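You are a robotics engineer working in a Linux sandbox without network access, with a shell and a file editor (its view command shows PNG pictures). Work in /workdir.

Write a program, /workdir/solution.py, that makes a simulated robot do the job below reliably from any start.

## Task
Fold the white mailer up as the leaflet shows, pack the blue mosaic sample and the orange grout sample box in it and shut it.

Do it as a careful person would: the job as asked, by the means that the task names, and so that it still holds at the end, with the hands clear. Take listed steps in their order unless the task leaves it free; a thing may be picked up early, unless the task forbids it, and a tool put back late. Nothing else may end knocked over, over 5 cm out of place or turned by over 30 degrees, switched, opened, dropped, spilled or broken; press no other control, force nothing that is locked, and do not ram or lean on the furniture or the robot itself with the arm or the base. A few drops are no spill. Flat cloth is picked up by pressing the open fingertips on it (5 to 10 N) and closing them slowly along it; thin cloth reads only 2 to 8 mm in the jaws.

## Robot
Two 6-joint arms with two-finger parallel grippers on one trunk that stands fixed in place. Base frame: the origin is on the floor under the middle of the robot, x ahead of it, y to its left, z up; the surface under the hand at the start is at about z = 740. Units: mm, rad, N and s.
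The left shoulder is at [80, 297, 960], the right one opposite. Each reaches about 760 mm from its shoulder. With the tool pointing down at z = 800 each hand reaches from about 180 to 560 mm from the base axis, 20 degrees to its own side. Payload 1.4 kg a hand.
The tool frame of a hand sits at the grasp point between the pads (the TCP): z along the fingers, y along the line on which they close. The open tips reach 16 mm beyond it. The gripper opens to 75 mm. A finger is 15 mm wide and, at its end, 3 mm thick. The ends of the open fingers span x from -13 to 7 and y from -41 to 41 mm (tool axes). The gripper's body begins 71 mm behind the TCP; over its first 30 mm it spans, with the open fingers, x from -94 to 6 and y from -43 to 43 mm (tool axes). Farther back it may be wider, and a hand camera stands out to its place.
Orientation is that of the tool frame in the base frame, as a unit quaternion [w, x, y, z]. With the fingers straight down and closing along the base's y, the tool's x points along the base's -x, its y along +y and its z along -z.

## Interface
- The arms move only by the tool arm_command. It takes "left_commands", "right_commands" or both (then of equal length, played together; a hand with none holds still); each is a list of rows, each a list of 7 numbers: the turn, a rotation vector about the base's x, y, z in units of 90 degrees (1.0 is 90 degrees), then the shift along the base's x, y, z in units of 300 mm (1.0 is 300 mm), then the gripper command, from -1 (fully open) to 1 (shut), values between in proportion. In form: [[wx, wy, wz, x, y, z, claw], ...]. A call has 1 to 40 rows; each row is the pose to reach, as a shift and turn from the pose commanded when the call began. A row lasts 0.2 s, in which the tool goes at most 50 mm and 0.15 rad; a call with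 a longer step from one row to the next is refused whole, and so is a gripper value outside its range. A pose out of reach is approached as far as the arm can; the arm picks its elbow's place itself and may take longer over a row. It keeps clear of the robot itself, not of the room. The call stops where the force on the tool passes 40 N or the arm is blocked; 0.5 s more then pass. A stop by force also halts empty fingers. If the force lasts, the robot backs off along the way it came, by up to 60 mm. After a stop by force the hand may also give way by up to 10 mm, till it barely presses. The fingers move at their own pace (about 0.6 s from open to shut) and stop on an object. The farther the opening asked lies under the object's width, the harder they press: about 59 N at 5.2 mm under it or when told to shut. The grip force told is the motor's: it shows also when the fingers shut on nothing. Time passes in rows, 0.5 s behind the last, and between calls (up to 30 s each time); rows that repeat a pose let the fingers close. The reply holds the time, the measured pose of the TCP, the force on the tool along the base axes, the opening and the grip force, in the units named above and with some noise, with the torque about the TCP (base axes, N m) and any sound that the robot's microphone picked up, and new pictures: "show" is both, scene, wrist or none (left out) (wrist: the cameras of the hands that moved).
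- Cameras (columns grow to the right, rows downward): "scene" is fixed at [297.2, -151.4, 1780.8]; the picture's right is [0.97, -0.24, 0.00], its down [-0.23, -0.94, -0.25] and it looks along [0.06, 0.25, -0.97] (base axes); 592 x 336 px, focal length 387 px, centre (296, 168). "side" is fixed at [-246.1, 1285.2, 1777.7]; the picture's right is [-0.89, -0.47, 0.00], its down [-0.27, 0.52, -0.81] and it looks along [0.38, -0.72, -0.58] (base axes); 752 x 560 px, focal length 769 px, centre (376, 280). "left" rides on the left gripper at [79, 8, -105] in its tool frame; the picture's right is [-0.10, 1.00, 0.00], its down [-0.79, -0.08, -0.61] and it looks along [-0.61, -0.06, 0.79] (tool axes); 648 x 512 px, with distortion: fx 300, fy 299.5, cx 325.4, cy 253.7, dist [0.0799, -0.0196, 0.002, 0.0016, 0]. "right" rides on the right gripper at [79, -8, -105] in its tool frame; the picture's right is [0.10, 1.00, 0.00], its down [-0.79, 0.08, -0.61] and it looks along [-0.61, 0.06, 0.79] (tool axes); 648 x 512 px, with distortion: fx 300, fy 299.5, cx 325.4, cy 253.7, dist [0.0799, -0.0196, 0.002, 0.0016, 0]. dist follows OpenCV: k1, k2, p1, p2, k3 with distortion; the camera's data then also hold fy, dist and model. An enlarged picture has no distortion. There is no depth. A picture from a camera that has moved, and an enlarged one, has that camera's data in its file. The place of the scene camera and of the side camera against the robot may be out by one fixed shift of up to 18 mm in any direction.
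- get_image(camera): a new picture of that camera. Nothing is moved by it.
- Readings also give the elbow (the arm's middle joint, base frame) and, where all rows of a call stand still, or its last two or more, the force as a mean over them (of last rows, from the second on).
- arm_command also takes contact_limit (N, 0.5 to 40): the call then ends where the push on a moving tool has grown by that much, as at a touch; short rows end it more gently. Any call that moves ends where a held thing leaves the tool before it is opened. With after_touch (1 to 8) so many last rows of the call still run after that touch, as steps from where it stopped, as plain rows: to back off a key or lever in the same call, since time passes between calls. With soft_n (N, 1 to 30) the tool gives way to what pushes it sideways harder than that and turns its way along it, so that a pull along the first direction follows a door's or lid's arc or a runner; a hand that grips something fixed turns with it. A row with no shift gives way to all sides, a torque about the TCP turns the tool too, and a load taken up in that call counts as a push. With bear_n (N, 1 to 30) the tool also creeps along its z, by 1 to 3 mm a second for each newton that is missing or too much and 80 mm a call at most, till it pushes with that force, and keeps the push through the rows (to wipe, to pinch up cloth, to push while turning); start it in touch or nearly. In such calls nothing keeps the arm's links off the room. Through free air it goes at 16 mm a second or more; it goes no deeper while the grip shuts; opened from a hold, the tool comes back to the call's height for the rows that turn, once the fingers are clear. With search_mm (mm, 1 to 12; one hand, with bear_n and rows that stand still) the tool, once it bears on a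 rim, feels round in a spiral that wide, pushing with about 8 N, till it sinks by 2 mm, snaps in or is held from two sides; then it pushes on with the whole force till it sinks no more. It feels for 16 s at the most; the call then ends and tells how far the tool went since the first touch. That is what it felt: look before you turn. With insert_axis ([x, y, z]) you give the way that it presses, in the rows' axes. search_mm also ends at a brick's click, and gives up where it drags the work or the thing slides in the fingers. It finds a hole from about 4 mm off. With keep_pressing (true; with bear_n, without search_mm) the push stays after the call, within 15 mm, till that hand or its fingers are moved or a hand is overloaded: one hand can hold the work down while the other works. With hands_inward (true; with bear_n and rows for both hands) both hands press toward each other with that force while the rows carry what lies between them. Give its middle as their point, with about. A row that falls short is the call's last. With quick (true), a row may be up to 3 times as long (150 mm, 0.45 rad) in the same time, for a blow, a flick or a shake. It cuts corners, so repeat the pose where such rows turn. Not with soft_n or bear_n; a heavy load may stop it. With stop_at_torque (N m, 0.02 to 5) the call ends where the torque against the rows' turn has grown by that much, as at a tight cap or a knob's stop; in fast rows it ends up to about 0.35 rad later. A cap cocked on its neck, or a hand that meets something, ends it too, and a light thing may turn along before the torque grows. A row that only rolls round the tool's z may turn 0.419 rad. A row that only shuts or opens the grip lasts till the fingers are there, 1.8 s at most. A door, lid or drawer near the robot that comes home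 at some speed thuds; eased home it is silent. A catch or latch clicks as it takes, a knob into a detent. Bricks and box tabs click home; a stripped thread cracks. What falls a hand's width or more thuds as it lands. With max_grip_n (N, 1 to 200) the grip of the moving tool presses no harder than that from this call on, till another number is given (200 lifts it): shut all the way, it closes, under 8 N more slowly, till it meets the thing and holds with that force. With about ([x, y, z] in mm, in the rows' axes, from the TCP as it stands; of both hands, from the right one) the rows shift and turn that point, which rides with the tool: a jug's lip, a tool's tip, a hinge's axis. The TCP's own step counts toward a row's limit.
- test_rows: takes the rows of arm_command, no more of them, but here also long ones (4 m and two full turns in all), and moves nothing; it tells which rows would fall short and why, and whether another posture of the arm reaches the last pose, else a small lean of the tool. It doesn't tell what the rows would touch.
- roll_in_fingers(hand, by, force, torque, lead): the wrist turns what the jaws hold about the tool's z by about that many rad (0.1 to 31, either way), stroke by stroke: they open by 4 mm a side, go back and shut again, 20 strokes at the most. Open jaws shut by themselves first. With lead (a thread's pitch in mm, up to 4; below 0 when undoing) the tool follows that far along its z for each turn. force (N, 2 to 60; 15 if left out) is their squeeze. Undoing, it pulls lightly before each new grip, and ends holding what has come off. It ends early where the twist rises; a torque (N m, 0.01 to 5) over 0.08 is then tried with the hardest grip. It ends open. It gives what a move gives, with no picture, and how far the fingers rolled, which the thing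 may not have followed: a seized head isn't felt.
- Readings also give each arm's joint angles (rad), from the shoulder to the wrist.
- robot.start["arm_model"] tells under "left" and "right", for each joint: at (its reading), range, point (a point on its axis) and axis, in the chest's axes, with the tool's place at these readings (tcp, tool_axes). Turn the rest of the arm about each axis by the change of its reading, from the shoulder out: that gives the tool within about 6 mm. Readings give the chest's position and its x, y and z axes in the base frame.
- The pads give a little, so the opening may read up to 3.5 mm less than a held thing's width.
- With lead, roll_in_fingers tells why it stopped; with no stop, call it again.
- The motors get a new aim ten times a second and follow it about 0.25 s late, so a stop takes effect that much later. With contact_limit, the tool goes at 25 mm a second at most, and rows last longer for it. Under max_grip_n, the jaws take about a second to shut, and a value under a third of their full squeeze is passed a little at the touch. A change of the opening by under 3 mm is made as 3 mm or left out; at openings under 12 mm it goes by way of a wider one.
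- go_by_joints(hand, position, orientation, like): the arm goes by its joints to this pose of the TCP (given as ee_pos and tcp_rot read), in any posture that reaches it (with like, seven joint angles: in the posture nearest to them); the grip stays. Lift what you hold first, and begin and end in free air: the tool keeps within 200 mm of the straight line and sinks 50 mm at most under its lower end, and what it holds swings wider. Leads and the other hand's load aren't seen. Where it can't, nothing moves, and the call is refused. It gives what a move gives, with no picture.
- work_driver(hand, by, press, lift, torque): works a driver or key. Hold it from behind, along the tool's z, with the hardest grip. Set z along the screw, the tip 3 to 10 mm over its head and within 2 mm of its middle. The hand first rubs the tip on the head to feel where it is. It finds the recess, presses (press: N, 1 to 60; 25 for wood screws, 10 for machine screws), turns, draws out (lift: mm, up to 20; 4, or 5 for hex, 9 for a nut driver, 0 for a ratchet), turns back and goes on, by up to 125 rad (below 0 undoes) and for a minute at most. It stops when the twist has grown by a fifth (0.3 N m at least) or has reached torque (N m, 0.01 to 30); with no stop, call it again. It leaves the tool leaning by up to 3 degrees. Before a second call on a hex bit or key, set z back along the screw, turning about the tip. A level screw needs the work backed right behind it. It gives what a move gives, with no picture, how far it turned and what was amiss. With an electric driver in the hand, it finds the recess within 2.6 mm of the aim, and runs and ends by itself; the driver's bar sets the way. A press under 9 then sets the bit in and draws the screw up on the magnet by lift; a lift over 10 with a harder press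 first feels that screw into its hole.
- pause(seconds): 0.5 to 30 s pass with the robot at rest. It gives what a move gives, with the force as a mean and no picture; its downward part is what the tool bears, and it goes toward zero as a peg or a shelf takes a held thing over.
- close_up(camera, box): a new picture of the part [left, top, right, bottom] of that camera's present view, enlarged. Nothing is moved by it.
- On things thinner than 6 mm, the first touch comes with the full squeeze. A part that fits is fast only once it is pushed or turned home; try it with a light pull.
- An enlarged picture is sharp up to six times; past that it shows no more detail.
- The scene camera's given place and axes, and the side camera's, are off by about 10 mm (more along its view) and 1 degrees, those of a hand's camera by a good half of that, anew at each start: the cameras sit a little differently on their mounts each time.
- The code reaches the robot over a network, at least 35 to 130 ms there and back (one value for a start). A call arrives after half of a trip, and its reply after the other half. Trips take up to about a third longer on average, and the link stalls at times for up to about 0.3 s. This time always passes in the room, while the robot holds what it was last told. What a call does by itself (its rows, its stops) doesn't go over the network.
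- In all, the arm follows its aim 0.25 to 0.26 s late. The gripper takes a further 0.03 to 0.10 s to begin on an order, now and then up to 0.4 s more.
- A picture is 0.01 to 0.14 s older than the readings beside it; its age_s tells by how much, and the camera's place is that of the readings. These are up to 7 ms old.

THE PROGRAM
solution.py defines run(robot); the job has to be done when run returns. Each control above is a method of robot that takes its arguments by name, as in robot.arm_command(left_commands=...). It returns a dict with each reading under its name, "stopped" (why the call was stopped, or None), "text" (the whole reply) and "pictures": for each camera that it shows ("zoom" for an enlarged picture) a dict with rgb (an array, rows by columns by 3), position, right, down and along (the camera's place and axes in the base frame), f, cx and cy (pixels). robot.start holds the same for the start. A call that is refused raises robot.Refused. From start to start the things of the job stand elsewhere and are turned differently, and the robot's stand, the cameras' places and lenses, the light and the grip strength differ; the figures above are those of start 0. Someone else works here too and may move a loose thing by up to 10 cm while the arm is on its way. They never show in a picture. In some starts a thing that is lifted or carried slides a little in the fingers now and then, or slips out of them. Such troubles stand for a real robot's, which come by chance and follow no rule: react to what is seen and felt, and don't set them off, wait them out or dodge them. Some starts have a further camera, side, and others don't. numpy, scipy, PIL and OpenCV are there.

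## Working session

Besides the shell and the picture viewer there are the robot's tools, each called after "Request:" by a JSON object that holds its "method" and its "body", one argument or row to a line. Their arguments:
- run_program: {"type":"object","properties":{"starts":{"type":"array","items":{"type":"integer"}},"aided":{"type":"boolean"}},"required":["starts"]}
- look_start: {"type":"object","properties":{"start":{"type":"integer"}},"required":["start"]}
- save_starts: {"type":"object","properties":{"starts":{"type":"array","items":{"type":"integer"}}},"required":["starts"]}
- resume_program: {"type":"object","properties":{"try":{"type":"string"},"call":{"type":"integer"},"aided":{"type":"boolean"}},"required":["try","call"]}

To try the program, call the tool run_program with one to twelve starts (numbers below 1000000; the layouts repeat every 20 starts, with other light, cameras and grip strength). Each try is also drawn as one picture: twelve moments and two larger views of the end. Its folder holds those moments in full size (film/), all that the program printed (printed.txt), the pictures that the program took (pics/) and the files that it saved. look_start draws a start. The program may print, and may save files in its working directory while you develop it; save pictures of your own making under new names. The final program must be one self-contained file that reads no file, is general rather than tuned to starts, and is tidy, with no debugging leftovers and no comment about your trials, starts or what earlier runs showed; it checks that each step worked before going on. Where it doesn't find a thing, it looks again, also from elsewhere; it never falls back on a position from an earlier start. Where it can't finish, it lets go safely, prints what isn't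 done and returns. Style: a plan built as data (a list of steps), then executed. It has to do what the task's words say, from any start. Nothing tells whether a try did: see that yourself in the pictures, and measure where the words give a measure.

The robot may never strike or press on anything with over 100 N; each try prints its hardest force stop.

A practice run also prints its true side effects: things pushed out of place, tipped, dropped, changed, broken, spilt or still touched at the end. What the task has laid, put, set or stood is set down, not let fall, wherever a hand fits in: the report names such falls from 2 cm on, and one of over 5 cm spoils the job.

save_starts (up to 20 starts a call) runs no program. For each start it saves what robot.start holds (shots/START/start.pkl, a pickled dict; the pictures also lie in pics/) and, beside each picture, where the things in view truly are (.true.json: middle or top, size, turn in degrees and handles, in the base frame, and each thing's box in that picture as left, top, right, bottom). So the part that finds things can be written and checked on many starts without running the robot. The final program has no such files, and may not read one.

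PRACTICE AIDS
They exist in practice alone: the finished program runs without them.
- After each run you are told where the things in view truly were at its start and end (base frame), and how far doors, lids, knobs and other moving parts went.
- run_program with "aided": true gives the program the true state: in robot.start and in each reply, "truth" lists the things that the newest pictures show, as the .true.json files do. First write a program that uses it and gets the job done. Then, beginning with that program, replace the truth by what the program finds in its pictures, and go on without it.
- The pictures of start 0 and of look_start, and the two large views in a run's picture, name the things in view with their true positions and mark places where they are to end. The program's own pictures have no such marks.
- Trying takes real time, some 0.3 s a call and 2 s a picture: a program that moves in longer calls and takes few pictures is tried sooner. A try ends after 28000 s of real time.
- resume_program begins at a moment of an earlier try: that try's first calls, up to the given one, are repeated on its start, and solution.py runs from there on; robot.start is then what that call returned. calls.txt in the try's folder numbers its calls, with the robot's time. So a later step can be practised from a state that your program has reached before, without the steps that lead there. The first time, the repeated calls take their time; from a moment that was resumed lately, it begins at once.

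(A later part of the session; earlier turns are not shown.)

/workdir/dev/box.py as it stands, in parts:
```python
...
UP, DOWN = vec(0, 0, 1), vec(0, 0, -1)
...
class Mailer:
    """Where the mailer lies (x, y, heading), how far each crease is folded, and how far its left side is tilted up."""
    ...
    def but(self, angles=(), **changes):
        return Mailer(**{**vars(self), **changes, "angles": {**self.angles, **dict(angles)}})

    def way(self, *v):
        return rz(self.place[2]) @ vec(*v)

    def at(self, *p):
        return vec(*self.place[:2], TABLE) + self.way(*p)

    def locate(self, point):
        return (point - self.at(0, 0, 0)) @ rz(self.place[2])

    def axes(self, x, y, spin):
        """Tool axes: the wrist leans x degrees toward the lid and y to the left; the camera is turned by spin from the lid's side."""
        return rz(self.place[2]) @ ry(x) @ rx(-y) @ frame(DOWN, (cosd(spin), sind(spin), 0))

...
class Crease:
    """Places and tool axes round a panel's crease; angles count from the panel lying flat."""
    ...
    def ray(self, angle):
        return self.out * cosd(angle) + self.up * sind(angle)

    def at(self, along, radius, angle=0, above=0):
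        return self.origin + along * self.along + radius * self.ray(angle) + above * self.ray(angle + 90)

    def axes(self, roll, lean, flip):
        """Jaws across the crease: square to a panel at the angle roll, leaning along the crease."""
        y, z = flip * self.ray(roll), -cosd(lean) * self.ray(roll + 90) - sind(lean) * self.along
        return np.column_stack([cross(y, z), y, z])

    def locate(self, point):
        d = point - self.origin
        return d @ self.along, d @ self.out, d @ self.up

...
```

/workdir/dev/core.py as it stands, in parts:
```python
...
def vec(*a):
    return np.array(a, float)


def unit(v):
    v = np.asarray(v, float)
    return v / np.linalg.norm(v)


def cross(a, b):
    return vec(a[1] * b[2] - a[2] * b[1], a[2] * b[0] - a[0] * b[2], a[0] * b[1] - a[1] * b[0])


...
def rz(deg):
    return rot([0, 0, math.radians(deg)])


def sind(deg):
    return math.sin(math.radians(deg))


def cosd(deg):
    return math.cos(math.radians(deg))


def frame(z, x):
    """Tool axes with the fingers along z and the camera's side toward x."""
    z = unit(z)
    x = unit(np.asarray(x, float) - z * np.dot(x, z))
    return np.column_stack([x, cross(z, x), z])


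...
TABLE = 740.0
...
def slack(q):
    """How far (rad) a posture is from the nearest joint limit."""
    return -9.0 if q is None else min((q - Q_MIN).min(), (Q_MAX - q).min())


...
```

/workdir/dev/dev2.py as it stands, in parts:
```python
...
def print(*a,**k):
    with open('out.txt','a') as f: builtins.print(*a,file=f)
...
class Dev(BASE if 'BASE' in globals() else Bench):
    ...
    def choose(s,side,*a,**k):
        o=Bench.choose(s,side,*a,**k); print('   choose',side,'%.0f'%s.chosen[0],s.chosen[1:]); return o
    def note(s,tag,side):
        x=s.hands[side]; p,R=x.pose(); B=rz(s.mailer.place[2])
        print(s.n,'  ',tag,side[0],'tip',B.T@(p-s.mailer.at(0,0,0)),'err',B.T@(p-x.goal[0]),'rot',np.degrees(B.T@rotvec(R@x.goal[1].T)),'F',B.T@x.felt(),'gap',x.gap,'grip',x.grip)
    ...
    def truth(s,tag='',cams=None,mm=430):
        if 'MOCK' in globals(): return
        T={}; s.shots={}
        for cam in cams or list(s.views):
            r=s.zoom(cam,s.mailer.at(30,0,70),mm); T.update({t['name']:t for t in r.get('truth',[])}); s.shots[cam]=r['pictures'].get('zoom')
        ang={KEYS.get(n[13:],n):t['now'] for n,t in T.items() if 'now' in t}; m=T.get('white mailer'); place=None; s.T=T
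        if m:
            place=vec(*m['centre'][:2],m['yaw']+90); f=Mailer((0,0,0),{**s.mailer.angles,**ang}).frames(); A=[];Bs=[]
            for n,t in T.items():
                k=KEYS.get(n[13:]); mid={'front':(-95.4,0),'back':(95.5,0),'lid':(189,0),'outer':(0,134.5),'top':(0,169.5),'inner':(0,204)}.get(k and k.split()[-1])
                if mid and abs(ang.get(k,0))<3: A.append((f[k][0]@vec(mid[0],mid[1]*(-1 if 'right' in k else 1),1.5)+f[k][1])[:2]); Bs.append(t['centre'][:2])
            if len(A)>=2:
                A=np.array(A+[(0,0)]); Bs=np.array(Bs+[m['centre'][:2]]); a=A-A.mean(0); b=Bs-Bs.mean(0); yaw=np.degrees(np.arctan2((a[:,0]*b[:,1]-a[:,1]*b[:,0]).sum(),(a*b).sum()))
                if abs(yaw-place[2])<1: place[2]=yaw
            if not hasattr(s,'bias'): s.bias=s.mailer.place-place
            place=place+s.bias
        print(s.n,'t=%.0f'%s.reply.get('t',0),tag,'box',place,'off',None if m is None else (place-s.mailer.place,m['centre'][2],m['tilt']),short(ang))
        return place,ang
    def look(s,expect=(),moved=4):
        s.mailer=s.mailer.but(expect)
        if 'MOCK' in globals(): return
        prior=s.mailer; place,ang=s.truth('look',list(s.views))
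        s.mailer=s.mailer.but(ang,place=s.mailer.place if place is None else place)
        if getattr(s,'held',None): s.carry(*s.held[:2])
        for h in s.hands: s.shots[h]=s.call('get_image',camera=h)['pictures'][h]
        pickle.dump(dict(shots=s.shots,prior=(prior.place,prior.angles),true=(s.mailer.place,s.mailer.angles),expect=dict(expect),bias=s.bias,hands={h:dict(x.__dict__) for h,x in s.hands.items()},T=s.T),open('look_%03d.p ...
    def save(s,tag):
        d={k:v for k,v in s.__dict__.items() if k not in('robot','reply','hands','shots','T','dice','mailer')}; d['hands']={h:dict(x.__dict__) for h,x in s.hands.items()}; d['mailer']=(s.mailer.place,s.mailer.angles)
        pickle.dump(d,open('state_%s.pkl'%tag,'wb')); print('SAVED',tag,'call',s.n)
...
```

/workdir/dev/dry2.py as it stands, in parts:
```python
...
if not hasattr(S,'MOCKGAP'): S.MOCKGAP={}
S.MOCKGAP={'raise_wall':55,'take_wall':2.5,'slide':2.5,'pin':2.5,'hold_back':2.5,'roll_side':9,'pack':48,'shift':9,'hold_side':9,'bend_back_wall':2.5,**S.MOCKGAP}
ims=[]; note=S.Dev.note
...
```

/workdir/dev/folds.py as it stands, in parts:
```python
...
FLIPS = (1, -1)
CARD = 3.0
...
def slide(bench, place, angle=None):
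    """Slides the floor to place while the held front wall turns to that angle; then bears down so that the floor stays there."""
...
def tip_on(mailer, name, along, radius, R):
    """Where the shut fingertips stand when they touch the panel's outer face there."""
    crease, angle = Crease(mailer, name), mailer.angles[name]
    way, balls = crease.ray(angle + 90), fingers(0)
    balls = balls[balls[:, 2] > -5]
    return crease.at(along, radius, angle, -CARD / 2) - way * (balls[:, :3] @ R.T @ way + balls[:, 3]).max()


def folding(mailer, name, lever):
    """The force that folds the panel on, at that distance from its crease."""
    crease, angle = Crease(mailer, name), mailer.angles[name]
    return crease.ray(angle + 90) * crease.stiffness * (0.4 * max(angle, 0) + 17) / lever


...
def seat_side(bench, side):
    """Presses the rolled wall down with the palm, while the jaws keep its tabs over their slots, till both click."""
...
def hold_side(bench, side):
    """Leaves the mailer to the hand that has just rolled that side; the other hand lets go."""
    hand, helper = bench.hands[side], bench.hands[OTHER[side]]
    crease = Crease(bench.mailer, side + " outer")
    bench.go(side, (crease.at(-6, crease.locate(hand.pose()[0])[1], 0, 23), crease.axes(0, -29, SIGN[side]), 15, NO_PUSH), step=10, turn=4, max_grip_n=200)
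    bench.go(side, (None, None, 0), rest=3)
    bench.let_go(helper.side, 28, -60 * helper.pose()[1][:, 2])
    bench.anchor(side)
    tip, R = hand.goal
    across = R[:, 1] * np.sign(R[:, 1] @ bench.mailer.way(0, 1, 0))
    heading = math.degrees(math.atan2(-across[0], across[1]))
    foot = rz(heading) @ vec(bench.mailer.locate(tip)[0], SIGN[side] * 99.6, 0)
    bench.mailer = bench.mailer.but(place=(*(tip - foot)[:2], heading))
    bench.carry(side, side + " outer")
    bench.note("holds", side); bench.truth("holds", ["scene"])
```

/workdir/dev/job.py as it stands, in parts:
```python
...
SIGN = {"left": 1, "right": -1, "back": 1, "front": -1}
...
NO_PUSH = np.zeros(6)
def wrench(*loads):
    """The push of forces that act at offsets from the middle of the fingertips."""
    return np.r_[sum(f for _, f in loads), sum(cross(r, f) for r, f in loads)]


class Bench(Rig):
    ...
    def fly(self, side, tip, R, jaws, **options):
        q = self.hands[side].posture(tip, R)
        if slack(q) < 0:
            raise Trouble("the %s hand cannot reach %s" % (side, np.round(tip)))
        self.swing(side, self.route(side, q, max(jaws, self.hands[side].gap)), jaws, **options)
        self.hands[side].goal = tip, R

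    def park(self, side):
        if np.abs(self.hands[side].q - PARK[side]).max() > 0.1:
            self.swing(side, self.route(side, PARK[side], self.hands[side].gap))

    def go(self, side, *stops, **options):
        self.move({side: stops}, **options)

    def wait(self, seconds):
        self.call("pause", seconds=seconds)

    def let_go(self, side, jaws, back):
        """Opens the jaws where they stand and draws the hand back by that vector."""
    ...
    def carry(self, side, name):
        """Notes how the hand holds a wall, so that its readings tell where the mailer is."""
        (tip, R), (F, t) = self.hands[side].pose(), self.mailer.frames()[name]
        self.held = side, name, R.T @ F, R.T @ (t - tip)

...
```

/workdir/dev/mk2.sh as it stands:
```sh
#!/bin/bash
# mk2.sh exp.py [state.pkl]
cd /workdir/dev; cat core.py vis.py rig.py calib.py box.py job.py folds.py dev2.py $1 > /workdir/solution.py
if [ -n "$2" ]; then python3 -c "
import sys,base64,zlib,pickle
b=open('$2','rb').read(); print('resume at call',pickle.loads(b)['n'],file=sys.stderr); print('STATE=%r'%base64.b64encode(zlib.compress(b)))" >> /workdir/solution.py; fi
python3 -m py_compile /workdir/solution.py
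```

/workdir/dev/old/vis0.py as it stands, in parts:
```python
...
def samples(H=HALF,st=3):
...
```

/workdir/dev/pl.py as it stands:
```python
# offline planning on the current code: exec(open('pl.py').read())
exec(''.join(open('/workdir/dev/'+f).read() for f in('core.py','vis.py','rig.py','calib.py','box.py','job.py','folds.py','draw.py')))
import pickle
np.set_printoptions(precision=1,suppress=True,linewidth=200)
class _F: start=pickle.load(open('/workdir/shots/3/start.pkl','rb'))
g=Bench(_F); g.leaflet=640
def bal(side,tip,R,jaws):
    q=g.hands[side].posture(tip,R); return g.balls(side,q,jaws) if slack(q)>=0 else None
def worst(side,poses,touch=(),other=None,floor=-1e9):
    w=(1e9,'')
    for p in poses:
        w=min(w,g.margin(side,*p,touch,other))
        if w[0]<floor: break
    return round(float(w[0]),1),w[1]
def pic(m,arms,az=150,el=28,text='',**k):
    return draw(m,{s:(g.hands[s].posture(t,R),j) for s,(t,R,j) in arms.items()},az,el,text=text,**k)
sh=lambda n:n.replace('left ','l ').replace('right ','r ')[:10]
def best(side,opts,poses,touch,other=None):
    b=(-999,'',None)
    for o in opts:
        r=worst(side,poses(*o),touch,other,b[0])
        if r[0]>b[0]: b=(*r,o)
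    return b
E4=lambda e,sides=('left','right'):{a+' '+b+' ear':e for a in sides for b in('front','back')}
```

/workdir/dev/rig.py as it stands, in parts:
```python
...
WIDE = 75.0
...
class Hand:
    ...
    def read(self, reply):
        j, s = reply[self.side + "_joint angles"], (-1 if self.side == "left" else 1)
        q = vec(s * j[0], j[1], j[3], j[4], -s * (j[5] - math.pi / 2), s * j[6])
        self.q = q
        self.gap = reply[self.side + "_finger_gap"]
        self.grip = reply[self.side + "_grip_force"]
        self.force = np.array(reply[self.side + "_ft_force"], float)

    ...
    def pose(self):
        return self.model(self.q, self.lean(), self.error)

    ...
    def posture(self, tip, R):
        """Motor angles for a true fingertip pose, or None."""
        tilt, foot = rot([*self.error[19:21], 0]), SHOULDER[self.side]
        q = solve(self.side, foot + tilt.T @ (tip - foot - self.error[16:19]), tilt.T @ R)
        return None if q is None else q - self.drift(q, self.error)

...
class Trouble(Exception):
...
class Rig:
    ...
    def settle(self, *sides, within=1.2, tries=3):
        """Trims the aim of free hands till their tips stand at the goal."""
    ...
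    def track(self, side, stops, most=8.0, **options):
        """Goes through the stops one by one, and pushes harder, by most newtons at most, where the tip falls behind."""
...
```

```bash
cd /workdir/dev
python3 - <<'E'
s=open('dev2.py').read()
s=s.replace("""            if not hasattr(s,'bias'): s.bias=s.mailer.place-place
            place=place+s.bias""","""            if not hasattr(s,'bias'): s.bias=s.mailer.place-place; s.pivot=place[:2].copy()
            place=vec(*s.toframe(vec(*place[:2],0))[:2],place[2]+s.bias[2])""")
s=s.replace("    def look(s,","""    def toframe(s,p):
        o=vec(*getattr(s,'pivot',(397,145)),0); return o+vec(*s.bias[:2],0)+rz(s.bias[2])@(vec(*p)-o)
    def look(s,""")
open('dev2.py','w').write(s)
E
cat > /tmp/a.py <<'E'
exec(open('/workdir/dev/pl.py').read())
TRAY={'front':85,'back':87,**E4(90),**{a+' '+b:90 for a in('left','right') for b in('outer','top','inner')}}
c=Crease(Mailer((0,0,0),TRAY),'left wing'); print(c.origin,c.out,c.up,c.along)
for place in [(400,100,0),(380,100,0),(360,100,0),(380,100,15),(380,100,-15),(360,100,15),(400,100,15)]:
    out=[]
    for side in('left','right'):
        m=Mailer(place,{**TRAY,'left wing':93*(side=='right')}); n=side+' wing'; c=Crease(m,n)
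        def poses(al,r,lean,flip):
            for a in (156,0,45,90,125):
                R=frame(-cosd(lean)*c.along-sind(lean)*c.ray(a),flip*c.ray(a))
                yield c.at(al,r,a),R,3,m.but({n:a})
        b=best(side,product((215,218),(42,),(40,47,54,61,68),(1,)),poses,(n,))
        b2=best(side,product((215,218),(42,),(40,47,54,61,68),(1,)),poses,(n,'flap'))
        out+=[b,b2]
    print(place,*out)
E
python3 /tmp/a.py
```

```text
[ 60.7  92.  677.6] [0. 1. 0.] [-1.   0.   0.1] [0.1 0.  1. ]
(400, 100, 0) (-5.9, 'flap', (215, 42, 54, 1)) (-5.0, 'flap', (215, 42, 54, 1)) (-200.0, 'reach', (215, 42, 40, 1)) (-200.0, 'reach', (215, 42, 40, 1))
(380, 100, 0) (-5.9, 'flap', (215, 42, 54, 1)) (-5.0, 'flap', (215, 42, 54, 1)) (-200.0, 'reach', (215, 42, 40, 1)) (-200.0, 'reach', (215, 42, 40, 1))
(360, 100, 0) (-5.9, 'flap', (215, 42, 54, 1)) (-5.0, 'flap', (215, 42, 54, 1)) (-200.0, 'reach', (215, 42, 40, 1)) (-200.0, 'reach', (215, 42, 40, 1))
(380, 100, 15) (-101.0, 'reach', (215, 42, 40, 1)) (-101.0, 'reach', (215, 42, 40, 1)) (-200.0, 'reach', (215, 42, 40, 1)) (-200.0, 'reach', (215, 42, 40, 1))
(380, 100, -15) (-104.1, 'reach', (215, 42, 40, 1)) (-104.1, 'reach', (215, 42, 40, 1)) (-200.0, 'reach', (215, 42, 40, 1)) (-200.0, 'reach', (215, 42, 40, 1))
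(360, 100, 15) (-101.2, 'reach', (218, 42, 40, 1)) (-101.2, 'reach', (218, 42, 40, 1)) (-200.0, 'reach', (215, 42, 40, 1)) (-200.0, 'reach', (215, 42, 40, 1))
(400, 100, 15) (-104.8, 'reach', (215, 42, 40, 1)) (-104.8, 'reach', (215, 42, 40, 1)) (-200.0, 'reach', (215, 42, 40, 1)) (-200.0, 'reach', (215, 42, 40, 1))
```

```bash
cd /workdir/dev; cat > /tmp/a.py <<'E'
exec(open('/workdir/dev/pl.py').read())
TRAY={'front':85,'back':87,**E4(90),**{a+' '+b:90 for a in('left','right') for b in('outer','top','inner')}}
def qs(hand,side,place,lean,flip=1):
    m=Mailer(place,TRAY); c=Crease(m,side+' wing')
    return [g.hands[hand].posture(c.at(215,42,a),frame(-cosd(lean)*c.along-sind(lean)*c.ray(a),flip*c.ray(a))) for a in (0,30,60,90,120,156)]
for q in qs('left','left',(380,100,0),54): print(np.degrees(q))
for hand,side in (('left','left'),('right','right'),('left','right'),('right','left')):
  for flip in (1,-1):
    res=[]
    for x,y,hd,lean in product((340,370,400,430),(90,120,160,200,240),range(-45,61,10),(48,55,62) if flip>0 else (25,35)):
        res.append((round(min(slack(q) for q in qs(hand,side,(x,y,hd),lean,flip)),2),x,y,hd,lean))
    res.sort(reverse=True); print(hand,side,flip,[tuple(float(v) if i==0 else v for i,v in enumerate(r)) for r in res[:6]])
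E
python3 /tmp/a.py
```

```text
[  7.9  36.5  82.1  74.9 -52.9 103.2]
[  6.    9.4 121.3  22.7 -47.4  53.2]
[ -5.8  -6.7 141.7  -4.2 -19.6  14.5]
[-24.5  -6.8 141.3  -3.6  18.8 -16.1]
[-36.3   9.2 120.6  24.1  46.1 -54.6]
[ -37.7   42.3   71.9   85.3   50.  -111.4]
left left 1 [(0.21, 370, 160, 5, 48), (0.18, 400, 200, 15, 48), (0.18, 370, 90, -5, 48), (0.18, 340, 160, 5, 48), (0.18, 340, 90, -5, 48), (0.17, 370, 200, 15, 48)]
left left -1 [(-0.47, 340, 90, 55, 35), (-0.48, 340, 240, 55, 35), (-0.54, 370, 240, 55, 35), (-0.54, 340, 90, 55, 25), (-0.56, 370, 90, 55, 35), (-0.58, 400, 240, 55, 35)]
right right 1 [(-9.0, 430, 240, 55, 62), (-9.0, 430, 240, 55, 55), (-9.0, 430, 240, 55, 48), (-9.0, 430, 240, 45, 62), (-9.0, 430, 240, 45, 55), (-9.0, 430, 240, 45, 48)]
right right -1 [(-9.0, 430, 240, 55, 35), (-9.0, 430, 240, 55, 25), (-9.0, 430, 240, 45, 35), (-9.0, 430, 240, 45, 25), (-9.0, 430, 240, 35, 35), (-9.0, 430, 240, 35, 25)]
left right 1 [(0.2, 400, 200, -45, 48), (0.14, 430, 200, -45, 48), (0.14, 370, 240, -45, 48), (0.14, 370, 200, -45, 48), (0.13, 400, 240, -45, 48), (0.12, 430, 240, -35, 48)]
left right -1 [(-0.66, 370, 240, -45, 35), (-0.68, 370, 240, -45, 25), (-0.69, 340, 160, -25, 35), (-0.7, 370, 200, -15, 25), (-0.7, 340, 160, -25, 25), (-0.71, 400, 240, -45, 35)]
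right left 1 [(-9.0, 430, 240, 55, 62), (-9.0, 430, 240, 55, 55), (-9.0, 430, 240, 55, 48), (-9.0, 430, 240, 45, 62), (-9.0, 430, 240, 45, 55), (-9.0, 430, 240, 45, 48)]
right left -1 [(-9.0, 430, 240, 55, 35), (-9.0, 430, 240, 55, 25), (-9.0, 430, 240, 45, 35), (-9.0, 430, 240, 45, 25), (-9.0, 430, 240, 35, 35), (-9.0, 430, 240, 35, 25)]
```

```bash
cd /workdir/dev; cat > /tmp/a.py <<'E'
exec(open('/workdir/dev/pl.py').read())
TRAY={'front':85,'back':87,'lid':-3,**E4(90),**{a+' '+b:90 for a in('left','right') for b in('outer','top','inner')}}
def wingposes(m,side,lean,yaw,flip,u=72):
    n=side+' wing'; c=Crease(m,n); s=SIGN[side]
    y=c.up*cosd(yaw)+c.out*sind(yaw); inward=-c.out*cosd(yaw)+c.up*sind(yaw)
    z=-cosd(lean)*c.along+sind(lean)*inward; R=frame(z,flip*(inward*cosd(lean)+c.along*sind(lean)))
    for a in (156,0,45,90,125):
        B=c.at(127+u,40,a,-2); gap=max(0,40*sind(a)+3)
        yield B-y*(gap/2+3*(a<80)),R,gap,m.but({n:a})
for place in [(400,100,0),(370,100,0),(370,100,15),(400,100,15),(370,100,30),(350,100,15)]:
    out=[]
    m=Mailer(place,TRAY)
    for side in('left','right'):
        out.append(best(side,product((45,55,65,72,80),(0,-6,6),(1,-1)),lambda *o:wingposes(m,side,*o),(side+' wing','lid')))
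        sp=m.at(-35,SIGN[side]*102,67); w=m.but({'left wing':93,'right wing':93,'flap':60})
        out.append(best(side,product((0,-15,-30),SIGN[side]*vec(15,25,35,45),180+SIGN[side]*vec(0,30,60,90)),lambda *o:[(sp,m.axes(*o),0,w.but({'lid':l,'flap':f})) for l,f in((0,60),(30,60),(55,90),(75,100),(92,90))] if side=='left' else [(sp,m.axes(*o),0,m)],[side+' '+k for k in('top','outer','inner')]))
    print(place,*out)
E
python3 /tmp/a.py | sed 's/np.float64//g'
```

```text
(400, 100, 0) (27.8, 'flap', (65, -6, 1)) (51.3, 'left wing', (0, (45.0), (240.0))) (8.2, 'flap', (80, 6, -1)) (48.6, 'reach', (-15, (-45.0), (120.0)))
(370, 100, 0) (27.8, 'flap', (65, -6, 1)) (51.3, 'left wing', (0, (45.0), (240.0))) (8.1, 'flap', (80, 6, -1)) (44.5, 'reach', (-15, (-45.0), (120.0)))
(370, 100, 15) (28.6, 'flap', (65, 6, 1)) (51.5, 'left wing', (0, (45.0), (240.0))) (21.2, 'flap', (55, 0, 1)) (51.9, 'table', (0, (-45.0), (120.0)))
(400, 100, 15) (28.8, 'flap', (65, 6, 1)) (51.5, 'left wing', (0, (45.0), (240.0))) (9.9, 'flap', (45, -6, 1)) (51.8, 'right wing', (0, (-35.0), (120.0)))
(370, 100, 30) (8.2, 'flap', (80, 6, -1)) (32.1, 'reach', (0, (35.0), (210.0))) (-200.0, 'reach', (45, 0, 1)) (52.6, 'right front ear', (0, (-25.0), (90.0)))
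(350, 100, 15) (28.5, 'flap', (65, 6, 1)) (44.1, 'reach', (0, (45.0), (240.0))) (18.4, 'reach', (55, 0, 1)) (52.1, 'table', (0, (-45.0), (120.0)))
```

```bash
cd /workdir/dev; cat > close.py <<'E'


# ---------------------------------------------------------------- packing and shutting

SAMPLES = {"blue mosaic sample": dict(size=vec(105, 50, 17), grip=16, across=35),
           "orange grout sample box": dict(size=vec(90, 46, 18), grip=9, across=-35)}


def release(bench, side):
    """Lets go of a wall and takes the hand out of the way."""
    hand = bench.hands[side]
    bench.go(side, (hand.pose()[0], hand.pose()[1], None, NO_PUSH), rest=0, max_grip_n=200)
    bench.let_go(side, min(hand.gap + 18, WIDE), -75 * hand.pose()[1][:, 2] + 15 * UP)
    if bench.held and bench.held[0] == side:
        bench.held = None


def pack(bench, name):
    """Takes a sample by its long sides and sets it down on the mailer's floor."""
    side, hand, kind = "right", bench.hands["right"], SAMPLES[name]
    width, offset, lean = kind["size"][1], -8, -25

    def grasp(foot, heading, lift=0):
        spot = Mailer((*foot[:2], heading))
        return spot.at(offset, 0, foot[2] - TABLE + 6.5 + lift), spot.axes(lean, 0, 180)

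    foot, heading = bench.samples[name]
    turns = sorted(((heading + 90) % 180 - 90 + k for k in (0, 180, -180)), key=lambda a: abs(a - 60))
    heading, = bench.choose(side, product(turns), lambda a: [(*grasp(foot, a, 50), WIDE, bench.mailer)], (), 5)
    bench.fly(side, *grasp(foot, heading, 60), WIDE)
    bench.go(side, grasp(foot, heading, 20), step=20)
    bench.settle(side)
    bench.go(side, grasp(foot, heading), step=8)
    bench.settle(side)
    bench.go(side, (None, None, 0), rest=5, max_grip_n=kind["grip"])
    bench.note("sample grip", side)
    if abs(hand.gap - width) > 5:
        raise Trouble("the %s is not between the fingers" % name)
    mailer = bench.mailer
    goal, square = mailer.at(3, kind["across"], CARD), mailer.place[2]
    beside = mailer.at(-20, -165, foot[2] - TABLE)
    bench.go(side, grasp(foot, heading, 30), grasp(beside, square, 30), grasp(beside, square, 68),
             grasp(mailer.at(-20, kind["across"], CARD), square, 77), grasp(goal, square, 74), step=25)
    bench.settle(side)
    bench.note("over the box", side); bench.truth("over", ["scene"])
    bench.go(side, grasp(goal, square, 10), step=15)
    bench.settle(side)
    bench.go(side, (*grasp(goal, square, -1), None, 3 * DOWN), step=4, rest=2)
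    bench.note("set down", side)
    bench.let_go(side, width + 12, mailer.way(-12, 0, 85))
    bench.look()


def pin_wall(bench, side):
    """Holds the mailer down with the fingertips on top of that side wall."""
    mailer, s = bench.mailer, SIGN[side]
    spot = mailer.at(-35, s * 101.5, 67)
    R = mailer.axes(*bench.choose(side, product((0, -15), (s * 25, s * 35), (180 + s * 60, 180 + s * 40)), lambda *option: [
        (spot, mailer.axes(*option), 0, mailer)], [side + " " + name for name in ("outer", "top", "inner")]))
    bench.fly(side, spot + 30 * UP, R, 0)
    bench.go(side, (spot + 6 * UP,), step=15)
    bench.settle(side)
    bench.go(side, (spot, None, None, 20 * DOWN), rest=2)
    bench.note("pin", side)
    if bench.hands[side].pose()[0][2] < spot[2] - 8:
        raise Trouble("the %s wall is not under the fingers" % side)


def fold_wing(bench, side):
    """One finger pushes the wing round while the other backs the lid, so far that the wing springs back only to square."""
    hand, mailer, name = bench.hands[side], bench.mailer, side + " wing"
    crease = Crease(mailer, name)

    def stop(angle, lean, yaw):
        stage = mailer.but({name: angle})
        forward, inward = crease.ray(90 - yaw), crease.ray(180 - yaw)
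        R = frame(sind(lean) * inward - cosd(lean) * crease.along, cosd(lean) * inward + sind(lean) * crease.along)
        pusher = crease.at(199, 40, angle, -2) - forward * np.interp(angle, (40, 100), (3.5, 0))
        gap = max(0, (pusher - crease.origin) @ crease.up + np.interp(angle, (95, 115), (6, 1.5)))
        force = folding(stage, name, 40)
        backing = -min(0, force @ crease.up) * crease.up
        return pusher - forward * gap / 2, R, gap, wrench((forward * gap / 2, force), (-forward * gap / 2, backing)), stage

    def entry(*option):
        tip, R = stop(0, *option)[:2]
        return tip - 14 * crease.up - 45 * R[:, 2], tip - 14 * crease.up, R

    angles = [10, 30, 50, 70, 90, 105, 120, 135, 147, 157]
    option = bench.choose(side, product((55, 62, 48), (0, 6, -6)), lambda *option: [
        (tip, R, gap, stage) for tip, R, gap, _, stage in (stop(a, *option) for a in angles[::-2])]
        + [(tip, entry(*option)[2], 0, mailer) for tip in entry(*option)[:2]], (name, "lid"), 16)
    outside, behind, R = entry(*option)
    bench.fly(side, outside, R, 0)
    bench.go(side, (behind,), step=20, rest=0)
    bench.track(side, [stop(a, *option)[:4] for a in angles], 2, step=12)
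    bench.wait(5)
    bench.note("wing", side); bench.truth("wing", ["scene"])
    tip, R, gap, _, _ = stop(100, *option)
    bench.go(side, (stop(135, *option)[0], R, stop(135, *option)[2], NO_PUSH), (tip, R, gap + 14), step=12)
    bench.go(side, (tip - 60 * R[:, 2],), step=20, rest=0)
    bench.look({name: 93})
    if bench.mailer.angles[name] < 87:
        raise Trouble("the %s does not stay in" % name)
E
sed -i 's/folds.py dev2.py/folds.py close.py dev2.py/' mk2.sh; sed -i "s/'folds.py','draw.py'/'folds.py','close.py','draw.py'/" pl.py
python3 - <<'E'
s=open('/workdir/dev/dev2.py').read()
s=s.replace("""        if getattr(s,'held',None): s.carry""","""        s.spot()
        if getattr(s,'held',None): s.carry""")
s=s.replace("    def save(s,","""    def spot(s):
        if not hasattr(s,'samples'): s.samples={}
        for n,k in SAMPLES.items():
            if n in s.T:
                t=s.T[n]; s.samples[n]=(s.toframe(t['centre'])-k['size'][2]/2*UP,t['yaw']+s.bias[2]); p=s.mailer.locate(s.samples[n][0])
                if abs(p[1])<130: print('    ',n,p,'%.0f'%(s.samples[n][1]-s.mailer.place[2]),t.get('tilt'))
    def save(s,""")
s=s.replace("""    if 'MOCK' in globals():
        g.park""","""    if 'MOCK' in globals():
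        g.samples={n:(vec(*T[n]['centre'][:2],752),T[n]['yaw']) for n in SAMPLES}; g.park""")
open('/workdir/dev/dev2.py','w').write(s)
E
cat > /tmp/a.py <<'E'
exec(open('/workdir/dev/pl.py').read())
TRAY={'front':85,'back':87,'lid':-3,**E4(90),**{a+' '+b:90 for a in('left','right') for b in('outer','top','inner')},'left wing':93,'right wing':93}
for place in [(365,100,12),(385,100,12)]:
    m=Mailer(place,TRAY); c=Crease(m,'flap'); L=bal('left',m.at(-35,101.5,67),m.axes(0,25,240),0)
    def poses(al,r,lean,cone,flip):
        for a in (100,0,50):
            z=-cosd(lean)*c.ray(a)-sind(lean)*c.along
            y=flip*c.ray(a+90); yield c.at(al,r,a),np.column_stack([cross(y,z),y,z]),3,m.but({'flap':a})
    for lean in (-80,-70,-60,-50,-40,-30,-20):
        print(place,lean,[best('right',product((-72,-60,-40,0),(38,43),(lean,),(0,),(f,)),poses,('flap',),L) for f in FLIPS])
    def cl(Y,x,y,spin):
        for l,f in ((0,60),(35,66),(56,92),(63,103),(75,102)):
            st=m.but({'lid':l,'flap':f}); R=m.axes(x,y,spin); yield tip_on(st,'flap',Y,36,R),R,0,st
    for x in (-15,-30,-45,-60): print(x,best('right',product((0,20),(x,),(0,-15,-30),(180,150,120,90,210,240,270)),cl,('flap',),L))
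E
python3 /tmp/a.py | sed 's/np.float64//g'
```

```text
(365, 100, 12) -80 [(2.4, 'reach', (-72, 38, -80, 0, 1)), (-126.5, 'reach', (-72, 43, -80, 0, -1))]
(365, 100, 12) -70 [(2.4, 'right wing', (0, 38, -70, 0, 1)), (3.9, 'right wing', (-72, 43, -70, 0, -1))]
(365, 100, 12) -60 [(-101.9, 'reach', (0, 38, -60, 0, 1)), (4.8, 'reach', (-72, 43, -60, 0, -1))]
(365, 100, 12) -50 [(-200.0, 'reach', (-72, 38, -50, 0, 1)), (-13.7, 'right wing', (-40, 38, -50, 0, -1))]
(365, 100, 12) -40 [(-200.0, 'reach', (-72, 38, -40, 0, 1)), (-101.0, 'reach', (0, 38, -40, 0, -1))]
(365, 100, 12) -30 [(-200.0, 'reach', (-72, 38, -30, 0, 1)), (-200.0, 'reach', (-72, 38, -30, 0, -1))]
(365, 100, 12) -20 [(-200.0, 'reach', (-72, 38, -20, 0, 1)), (-200.0, 'reach', (-72, 38, -20, 0, -1))]
-15 (7.8, 'lid', (0, -15, -30, 270))
-30 (13.5, 'other arm', (0, -30, -30, 240))
-45 (19.8, 'lid', (0, -45, -30, 210))
-60 (7.9, 'front', (20, -60, -30, 210))
(385, 100, 12) -80 [(5.4, 'right wing', (-72, 43, -80, 0, 1)), (-120.9, 'reach', (-72, 38, -80, 0, -1))]
(385, 100, 12) -70 [(6.1, 'reach', (0, 43, -70, 0, 1)), (3.5, 'right wing', (-72, 43, -70, 0, -1))]
(385, 100, 12) -60 [(-103.7, 'reach', (-40, 38, -60, 0, 1)), (5.8, 'right wing', (-72, 43, -60, 0, -1))]
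(385, 100, 12) -50 [(-200.0, 'reach', (-72, 38, -50, 0, 1)), (2.2, 'right wing', (-72, 38, -50, 0, -1))]
(385, 100, 12) -40 [(-200.0, 'reach', (-72, 38, -40, 0, 1)), (-200.0, 'reach', (-72, 38, -40, 0, -1))]
(385, 100, 12) -30 [(-200.0, 'reach', (-72, 38, -30, 0, 1)), (-200.0, 'reach', (-72, 38, -30, 0, -1))]
(385, 100, 12) -20 [(-200.0, 'reach', (-72, 38, -20, 0, 1)), (-200.0, 'reach', (-72, 38, -20, 0, -1))]
-15 (7.7, 'lid', (0, -15, -30, 270))
-30 (13.5, 'other arm', (0, -30, -30, 240))
-45 (19.7, 'lid', (0, -45, -30, 210))
-60 (11.2, 'front', (0, -60, -15, 210))
```

```bash
cd /workdir/dev; cat > /tmp/a.py <<'E'
exec(open('/workdir/dev/pl.py').read())
TRAY={'front':85,'back':87,'lid':-3,**E4(90),**{a+' '+b:90 for a in('left','right') for b in('outer','top','inner')}}
for place in [(365,100,12),(385,100,12)]:
  for side in('left','right'):
    m=Mailer(place,TRAY); s=SIGN[side]
    def poses(al,r,lean,back,flip):
        for a in (100,0,50):
            st=m.but({'flap':a,'lid':-3-back*a/100}); c=Crease(st,'flap')
            z=-cosd(lean)*c.ray(a)-sind(lean)*c.along
            y=flip*c.ray(a+90); yield c.at(al,r,a),np.column_stack([cross(y,z),y,z]),3,st
    for lean in (80,70,60,50,40,30):
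        print(place,side,lean,[best(side,product((s*72,s*50,s*20),(38,43),(s*lean,),(0,10),(f,)),poses,('flap',)) for f in FLIPS])
E
python3 /tmp/a.py | sed 's/np.float64//g'
```

```text
(365, 100, 12) left 80 [(-12.0, 'left wing', (72, 43, 80, 10, 1)), (-109.9, 'reach', (72, 38, 80, 10, -1))]
(365, 100, 12) left 70 [(-3.6, 'left wing', (72, 38, 70, 10, 1)), (-117.1, 'reach', (20, 38, 70, 10, -1))]
(365, 100, 12) left 60 [(-101.5, 'reach', (72, 38, 60, 10, 1)), (-119.5, 'reach', (20, 38, 60, 10, -1))]
(365, 100, 12) left 50 [(-109.4, 'reach', (20, 38, 50, 10, 1)), (-118.4, 'reach', (20, 38, 50, 10, -1))]
(365, 100, 12) left 40 [(-113.9, 'reach', (20, 38, 40, 10, 1)), (-113.0, 'reach', (20, 38, 40, 10, -1))]
(365, 100, 12) left 30 [(-115.2, 'reach', (20, 38, 30, 10, 1)), (-104.3, 'reach', (20, 38, 30, 10, -1))]
(365, 100, 12) right 80 [(22.6, 'reach', (-50, 38, -80, 10, 1)), (-126.5, 'reach', (-72, 43, -80, 0, -1))]
(365, 100, 12) right 70 [(20.9, 'reach', (-50, 38, -70, 10, 1)), (-3.4, 'right wing', (-72, 38, -70, 0, -1))]
(365, 100, 12) right 60 [(18.7, 'reach', (-50, 38, -60, 10, 1)), (4.7, 'right wing', (-72, 43, -60, 0, -1))]
(365, 100, 12) right 50 [(-200.0, 'reach', (-72, 38, -50, 0, 1)), (20.3, 'reach', (-72, 43, -50, 10, -1))]
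(365, 100, 12) right 40 [(-200.0, 'reach', (-72, 38, -40, 0, 1)), (13.1, 'reach', (-72, 38, -40, 10, -1))]
(365, 100, 12) right 30 [(-200.0, 'reach', (-72, 38, -30, 0, 1)), (-200.0, 'reach', (-72, 38, -30, 0, -1))]
(385, 100, 12) left 80 [(-12.1, 'left wing', (72, 43, 80, 10, 1)), (-104.2, 'reach', (72, 38, 80, 10, -1))]
(385, 100, 12) left 70 [(-3.7, 'left wing', (72, 38, 70, 10, 1)), (-110.3, 'reach', (20, 38, 70, 10, -1))]
(385, 100, 12) left 60 [(2.8, 'reach', (72, 43, 60, 10, 1)), (-112.7, 'reach', (20, 38, 60, 10, -1))]
(385, 100, 12) left 50 [(-103.0, 'reach', (20, 38, 50, 10, 1)), (-112.0, 'reach', (20, 38, 50, 10, -1))]
(385, 100, 12) left 40 [(-107.3, 'reach', (20, 38, 40, 10, 1)), (-107.7, 'reach', (20, 38, 40, 10, -1))]
(385, 100, 12) left 30 [(-108.7, 'reach', (20, 38, 30, 10, 1)), (-100.2, 'reach', (20, 38, 30, 10, -1))]
(385, 100, 12) right 80 [(21.4, 'reach', (-50, 38, -80, 10, 1)), (-120.9, 'reach', (-72, 38, -80, 0, -1))]
(385, 100, 12) right 70 [(25.8, 'reach', (-50, 38, -70, 10, 1)), (-3.5, 'right wing', (-72, 38, -70, 0, -1))]
(385, 100, 12) right 60 [(-17.9, 'reach', (-72, 38, -60, 10, 1)), (4.7, 'right wing', (-72, 43, -60, 0, -1))]
(385, 100, 12) right 50 [(-200.0, 'reach', (-72, 38, -50, 0, 1)), (12.4, 'reach', (-72, 38, -50, 10, -1))]
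(385, 100, 12) right 40 [(-200.0, 'reach', (-72, 38, -40, 0, 1)), (-200.0, 'reach', (-72, 38, -40, 0, -1))]
(385, 100, 12) right 30 [(-200.0, 'reach', (-72, 38, -30, 0, 1)), (-200.0, 'reach', (-72, 38, -30, 0, -1))]
```

```bash
cd /workdir/dev; cat >> close.py <<'E'


def fold_flap(bench):
    """Takes the tuck flap by its faces and folds it only a little past square, so that it stays springy and holds the lid later."""
    side, hand, mailer = "right", bench.hands["right"], bench.mailer

    def stop(angle, along, radius, lean):
        stage = mailer.but({"flap": angle, "lid": mailer.angles["lid"] - angle / 10})
        crease = Crease(stage, "flap")
        return crease.at(along, radius, angle), crease.axes(angle - 90, lean, 1), None, np.r_[0, 0, 0, cross(crease.ray(angle), folding(stage, "flap", 1))], stage

    option = bench.choose(side, product((-66,), (36,), (-72, -78, -66)), lambda *option: [
        (tip, R, CARD, stage) for tip, R, _, _, stage in (stop(a, *option) for a in (100, 50, 0))], ("flap",), 16)
    tip, R = stop(0, *option)[:2]
    bench.fly(side, tip - 55 * R[:, 2], R, 46)
    bench.go(side, (tip,), step=20)
    bench.go(side, (None, None, 0), rest=3, max_grip_n=200)
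    bench.note("flap grip", side)
    if hand.gap < 1:
        raise Trouble("the flap is not between the fingers")
    bench.go(side, *[stop(a, *option)[:4] for a in range(20, 101, 20)], step=12, turn=5)
    bench.note("flap", side); bench.truth("flap", ["scene"])
    bench.go(side, (*stop(80, *option)[:3], NO_PUSH), stop(60, *option)[:2], step=12, turn=5)
    bench.let_go(side, 30, -60 * hand.pose()[1][:, 2])
    bench.look({"flap": 58, "lid": mailer.angles["lid"] - 6})
    if bench.mailer.angles["flap"] < 45:
        raise Trouble("the flap does not stay folded")


def shut_lid(bench):
    """Leads the lid down by its flap, tucks the flap in behind the front wall and presses the lid home."""
    side, hand, mailer, radius = "right", bench.hands["right"], bench.mailer, 32
    upright = 90 - mailer.angles["back"]

    def stop(lid, flap, along, *lean):
        stage, R = mailer.but({"lid": lid + upright, "flap": flap}), mailer.axes(*lean)
        crease, hinge = Crease(stage, "flap"), Crease(stage, "lid")
        normal = crease.stiffness * (min(flap, 100) + 0.4 * max(0, flap - 100) - 43) / radius
        drag = (hinge.stiffness * (17 + 0.4 * lid) - normal * (radius + 124 * cosd(flap))) / (124 * sind(flap))
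        return tip_on(stage, "flap", along, radius, R), R, 0, normal * crease.ray(flap + 90) + drag * crease.ray(flap), stage

    first = mailer.angles["lid"] - upright, mailer.angles["flap"]
    course = [(first[0] / 2 + 10, first[1] + 3), (20, 68), (34, 76), (46, 87), (55, 98), (60, 104), (65, 104), (71, 102)]
    option = bench.choose(side, product((15, 0), (-45, -38), (-30, -20), (210, 225)), lambda *option: [
        (tip, R, 0, stage) for tip, R, _, _, stage in (stop(*key, *option) for key in [first, *course[1::2]])], ("flap",), 14)
    tip, R, _, _, stage = stop(*first, *option)
    outward = Crease(stage, "flap").ray(first[1] - 90)
    bench.fly(side, tip + 30 * outward, R, 0)
    bench.go(side, (tip + 5 * outward,), step=15)
    bench.settle(side)
    bench.track(side, [stop(*key, *option)[:4] for key in course], 2, step=12)
    bench.let_go(side, 0, mailer.way(-25, 0, 15))
    bench.look({"lid": 69 + upright, "flap": 95})
    lid = Crease(bench.mailer, "lid")
    angle = bench.mailer.angles["lid"]
    bench.go(side, (lid.at(option[0], 150, angle, -25),), (lid.at(option[0], 108, angle, -22),), step=20)
    for force in (4, 9, 15):
        bench.go(side, *[(lid.at(option[0], 108, a, -5), None, None, force * DOWN) for a in (82, 91 + upright)[force > 4:]], step=10, rest=2)
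        bench.note("press", side); bench.truth("press", ["scene"])
    bench.let_go(side, 0, 60 * UP)
    bench.look({"lid": 90 + upright, "flap": 88})
E
cat > x1.py <<'E'
def exp(g):
    g.truth('',mm=800); g.spot()
    seat_side(g,'right'); release(g,'right'); g.look()
    g.carry('left','left outer'); g.park('right'); slide(g,vec(368,102,12)); release(g,'left'); g.park('left'); g.look(); g.truth('',mm=800); g.spot(); g.save('j')
    for n in SAMPLES: pack(g,n)
    g.save('k')
    fold_flap(g); g.save('l')
    g.verbose=True
    pin_wall(g,'right'); fold_wing(g,'left'); release(g,'right'); g.save('m')
    pin_wall(g,'left'); fold_wing(g,'right'); g.save('n')
    shut_lid(g); release(g,'left'); g.look(); g.wait(10); g.look(); g.save('o')
E
./mk2.sh x1.py ../runs/064_start3/state_i.pkl
python3 - <<'E'
s=open('/workdir/dev/dev2.py').read()
s=s.replace("""    def spot(s):
""","""    def spot(s):
        if 'MOCK' in globals():
            T={t['name']:t for t in s.robot.start['truth']}; s.samples={n:(vec(*T[n]['centre'][:2],752),T[n]['yaw']) for n in SAMPLES}; return
""")
s=s.replace("""        if 'MOCK' in globals(): return
        prior""","""        if 'MOCK' in globals(): return
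        prior""")
open('/workdir/dev/dev2.py','w').write(s)
s=open('/workdir/dev/dry2.py').read()
s=s.replace("'pack':48,","'pack':48,'fold_flap':2.5,")
open('/workdir/dev/dry2.py','w').write(s)
E
./mk2.sh x1.py ../runs/064_start3/state_i.pkl; python3 dry2.py -v 3 | cut -c1-150 | grep -v track
```

```text
409    press 0 r tip [ 16.  -98.5  26.5] err [0. 0. 0.] rot [ 0. -0. -0.] F [ 0.1  0.  -0.3] gap 15 grip 12
411    press 9 r tip [ 16.  -98.5  17.5] err [0. 0. 0.] rot [ 0. -0. -0.] F [ 0.1  0.  -0.3] gap 0 grip 50
412    press 14 r tip [ 16.  -98.5  17.5] err [0. 0. 0.] rot [ 0. -0. -0.] F [ 0.1  0.  -0.3] gap 0 grip 50
413    press 19 r tip [ 16.  -98.5  17.5] err [0. 0. 0.] rot [ 0. -0. -0.] F [ 0.1  0.  -0.3] gap 0 grip 50
414    press 2 r tip [ 16.  -98.5  17.6] err [0. 0. 0.] rot [ 0. -0. -0.] F [ 0.1  0.  -0.3] gap 0 grip 50
420    pinned l tip [ 17.8 101.9  18. ] err [0. 0. 0.] rot [0. 0. 0.] F [ 0.1  0.1 -0.2] gap 2.5 grip 50
!! call 423 platform -23 hands 99
!! call 424 platform -11 hands 99
SAVED j call 424
   choose right 50 ('reach', (97.0,))
428    sample grip r tip [   9.4 -303.6   18.5] err [ 0.1 -0.   0. ] rot [-0. -0. -0.] F [-0.1  0.1 -0.2] gap 48 grip 50
429    over the box r tip [-4.9 35.1 83.5] err [0.1 0.1 0. ] rot [ 0. -0. -0.] F [-0.  -0.  -0.3] gap 48 grip 50
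431    set down r tip [-4.9 35.1  8.5] err [0.1 0.1 0. ] rot [ 0. -0. -0.] F [-0.  -0.  -0.3] gap 48 grip 50
   choose right 45 ('reach', (92.0,))
437    sample grip r tip [  97.6 -313.3   18.5] err [ 0.1 -0.   0. ] rot [-0. -0. -0.] F [-0.1  0.1 -0.2] gap 48 grip 50
438    over the box r tip [ -4.9 -34.9  83.5] err [0.1 0.1 0. ] rot [ 0. -0. -0.] F [-0.   0.  -0.3] gap 48 grip 50
440    set down r tip [ -4.9 -34.9   8.5] err [0.1 0.1 0. ] rot [ 0. -0. -0.] F [-0.   0.  -0.4] gap 48 grip 50
SAVED k call 442
), (-72, -78, -66)), lambda *option: [
        (tip, R, CARD, stage) for tip, R, _, _, stage in (stop(a, *option) for a in (100, 50, 0))], ("flap",), 16)
  File "/workdir/solution.py", line 1363, in choose
    o=Bench.choose(s,side,*a,**k); print('   choose',side,'%.0f'%s.chosen[0],s.chosen[1:]); return o
  File "/workdir/solution.py", line 724, in choose
    raise Trouble("the %s hand has no room to work (%s)" % (side, best[1]))
solution.Trouble: the right hand has no room to work (right wing)

resume at call 407
resume at call 407
```

```bash
cd /workdir/dev; sed -i 's/crease.axes(angle - 90, lean, 1), None, np.r_/crease.axes(angle - 90, lean, -1), None, np.r_/; s/-75 \* hand.pose()\[1\]\[:, 2\] + 15 \* UP)/80 * unit(UP - hand.pose()[1][:, 2]))/' close.py
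cat > x1.py <<'E'
def exp(g):
    g.truth('',mm=800); g.spot()
    seat_side(g,'right'); hold_side(g,'left'); g.look()
    g.park('right'); slide(g,vec(372,102,12)); release(g,'left'); g.park('left'); g.look(); g.truth('',mm=800); g.spot(); g.save('j')
    for n in SAMPLES: pack(g,n)
    g.save('k')
    fold_flap(g); g.save('l')
    g.verbose=True
    pin_wall(g,'right'); fold_wing(g,'left'); release(g,'right'); g.save('m')
    pin_wall(g,'left'); fold_wing(g,'right'); g.save('n')
    shut_lid(g); release(g,'left'); g.look(); g.wait(10); g.look(); g.save('o')
E
python3 - <<'E'
s=open('/workdir/dev/folds.py').read()
s=s.replace("bench.let_go(helper.side, 28, -60 * helper.pose()[1][:, 2])","bench.let_go(helper.side, 28, 75 * unit(0.5 * UP - helper.pose()[1][:, 2]))")
open('/workdir/dev/folds.py','w').write(s)
E
./mk2.sh x1.py ../runs/064_start3/state_i.pkl; python3 dry2.py -v 3 | cut -c1-150 | grep -E "choose|!!|Trou|Err|SAVED"
```

```text
SAVED j call 425
   choose right 50 ('reach', (97.0,))
   choose right 45 ('reach', (92.0,))
SAVED k call 443
   choose right 24 ('reach', (-66, 36, -72))
SAVED l call 450
   choose right 47 ('right wing', (0, -25, 120))
   choose left 20 ('flap', (55, 0))
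SAVED m call 471
   choose left 44 ('left wing', (0, 25, 240))
   choose right 4 ('reach', (48, -6))
SAVED n call 489
   choose right 20 ('lid', (15, -45, -30, 210))
SAVED o call 511resume at call 407
```

```bash
cd /workdir/dev; sed -i 's/vec(372,102,12)/vec(366,98,14)/' x1.py; ./mk2.sh x1.py ../runs/064_start3/state_i.pkl; python3 dry2.py -v 3 | cut -c1-150 | grep -E "choose|!!|Trou|Err"
```

```text
!! call 420 platform 14 hands 99
!! call 421 platform 13 hands 99
!! call 422 platform 12 hands 99
   choose right 50 ('reach', (97.0,))
   choose right 45 ('reach', (92.0,))
   choose right 23 ('reach', (-66, 36, -72))
   choose right 46 ('right wing', (0, -25, 120))
   choose left 20 ('flap', (55, 0))
   choose left 44 ('left wing', (0, 25, 240))
   choose right 10 ('reach', (48, -6))
   choose right 20 ('lid', (15, -45, -30, 210))resume at call 407
```

Request:
{"method": "resume_program", "body": {
  "try": "064_start3",
  "call": 407,
  "aided": true
}}

```text
start 3: the program ran to its end; ended at 607 s after 99 calls; force stops 0; side effects: none; picture: runs/066_start3/film.png
truly, at the start (base frame, mm): white mailer middle [397.0, 145.0, 741.0], turned -91.0 degrees; blue mosaic sample middle [439.0, -185.0, 760.0], turned -83.0 degrees; white mailer inside top [401.0, 145.0, 743.0], turned -91.0 degrees; orange grout sample box middle [528.0, -176.0, 761.0], turned -88.0 degrees; white mailer front wall middle [302.0, 147.0, 741.0], turned to 0.0 degrees (shut 90.0, open 0.0); white mailer left front ear middle [305.0, 275.0, 741.0], turned to -0.0 degrees (shut 90.0, open 0.0); white mailer left outer wall middle [400.0, 280.0, 741.0], turned to 0.0 degrees (shut 90.0, open 0.0); white mailer left wall top middle [400.0, 314.0, 741.0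], turned to 0.0 degrees (shut 90.0, open 0.0); white mailer back wall middle [493.0, 143.0, 741.0], turned to -0.0 degrees (shut 90.0, open 0.0); white mailer left back ear middle [494.0, 271.0, 741.0], turned to 0.0 degrees (shut 90.0, open 0.0); white mailer right front ear middle [300.0, 18.0, 741.0], turned to -0.0 degrees (shut 90.0, open 0.0); white mailer left inner wall middle [401.0, 349.0, 741.0], turned to 0.0 degrees (shut 90.0, open 0.0); white mailer right outer wall middle [394.0, 10.0, 741.0], turned to 0.0 degrees (shut 90.0, open 0.0); blue work shorts middle [514.0, -368.0, 772.0], its own corners (two of the hem, then the upper outer ends) [[554.0, -320.0, 741.0], [444.0, -340.0, 741.0], [427.0, -317.0, 766.0], [557.0, -277.0, 745.0]], the middle of its top edge [429.0, -360.0, 785.0], 20% lying open; white mailer right wall top middle [393.0, -25.0, 741.0], turned to 0.0 degrees (shut 90.0, open 0.0); white mailer right back ear middle [489.0, 14.0, 741.0], turned to 0.0 degrees (shut 90.0, open 0.0)
truly, at the end (base frame, mm): white mailer middle [395.0, 101.0, 741.0], turned -77.0 degrees; blue mosaic sample middle [385.0, 131.0, 751.0], turned -167.0 degrees; white mailer inside top [398.0, 102.0, 743.0], turned -77.0 degrees; orange grout sample box middle [399.0, 64.0, 752.0], turned -167.0 degrees; white mailer right lid wing middle [479.0, 2.0, 868.0], turned to 1.1 degrees (shut 90.0, open 0.0); white mailer tuck flap middle [433.0, 110.0, 949.0], turned to 41.8 degrees (shut 90.0, open 0.0); white mailer right wall top middle [417.0, 4.0, 805.0], turned to 80.7 degrees (shut 90.0, open 0.0); white mailer lid middle [454.0, 115.0, 867.0], turned to 1.5 degrees (shut 90.0, open 0.0); white mailer right outer wall middle [418.0, 0.0, 773.0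], turned to 89.6 degrees (shut 90.0, open 0.0); white mailer right inner wall middle [416.0, 7.0, 775.0], turned to 98.6 degrees (shut 90.0, open 0.0); white mailer back wall middle [457.0, 115.0, 773.0], turned to 90.6 degrees (shut 90.0, open 0.0); white mailer front wall middle [332.0, 87.0, 773.0], turned to 89.4 degrees (shut 90.0, open 0.0); sample board middle [484.0, -181.0, 746.0], turned -85.0 degrees; white mailer left lid wing middle [428.0, 227.0, 868.0], turned to 0.1 degrees (shut 90.0, open 0.0); white mailer left wall top middle [372.0, 199.0, 805.0], turned to 88.0 degrees (shut 90.0, open 0.0); white mailer left inner wall middle [373.0, 195.0, 774.0], turned to 91.4 degrees (shut 90.0, open 0.0)
truly, parts that move: white mailer front wall turns from 90 (shut) to 0 (open) degrees: 0 at the start, 0 to 89.4 on the way, 89.4 at the end; white mailer left front ear turns from 90 (shut) to 0 (open) degrees: -0 at the start, -0 to 89.9 on the way, 89.6 at the end; white mailer left outer wall turns from 90 (shut) to 0 (open) degrees: 0 at the start, 0 to 90.3 on the way, 89.6 at the end; white mailer left wall top turns from 90 (shut) to 0 (open) degrees: 0 at the start, 0 to 90.3 on the way, 88 at the end; white mailer back wall turns from 90 (shut) to 0 (open) degrees: -0 at the start, -0 to 90.6 on the way, 90.6 at the end; white mailer left back ear turns from 90 (shut) to 0 (open) degrees: 0 at the start, 0 to 89.9 on the way, 89.6 at the end; white mailer right front ear turns from 90 (shut) to 0 (open) degrees: -0 at the start, -0 to 90 on the way, 89.6 at the end; white mailer left inner wall turns from 90 (shut) to 0 (open) degrees: 0 at the start, 0 to 111.8 on the way, 91.4 at the end
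```

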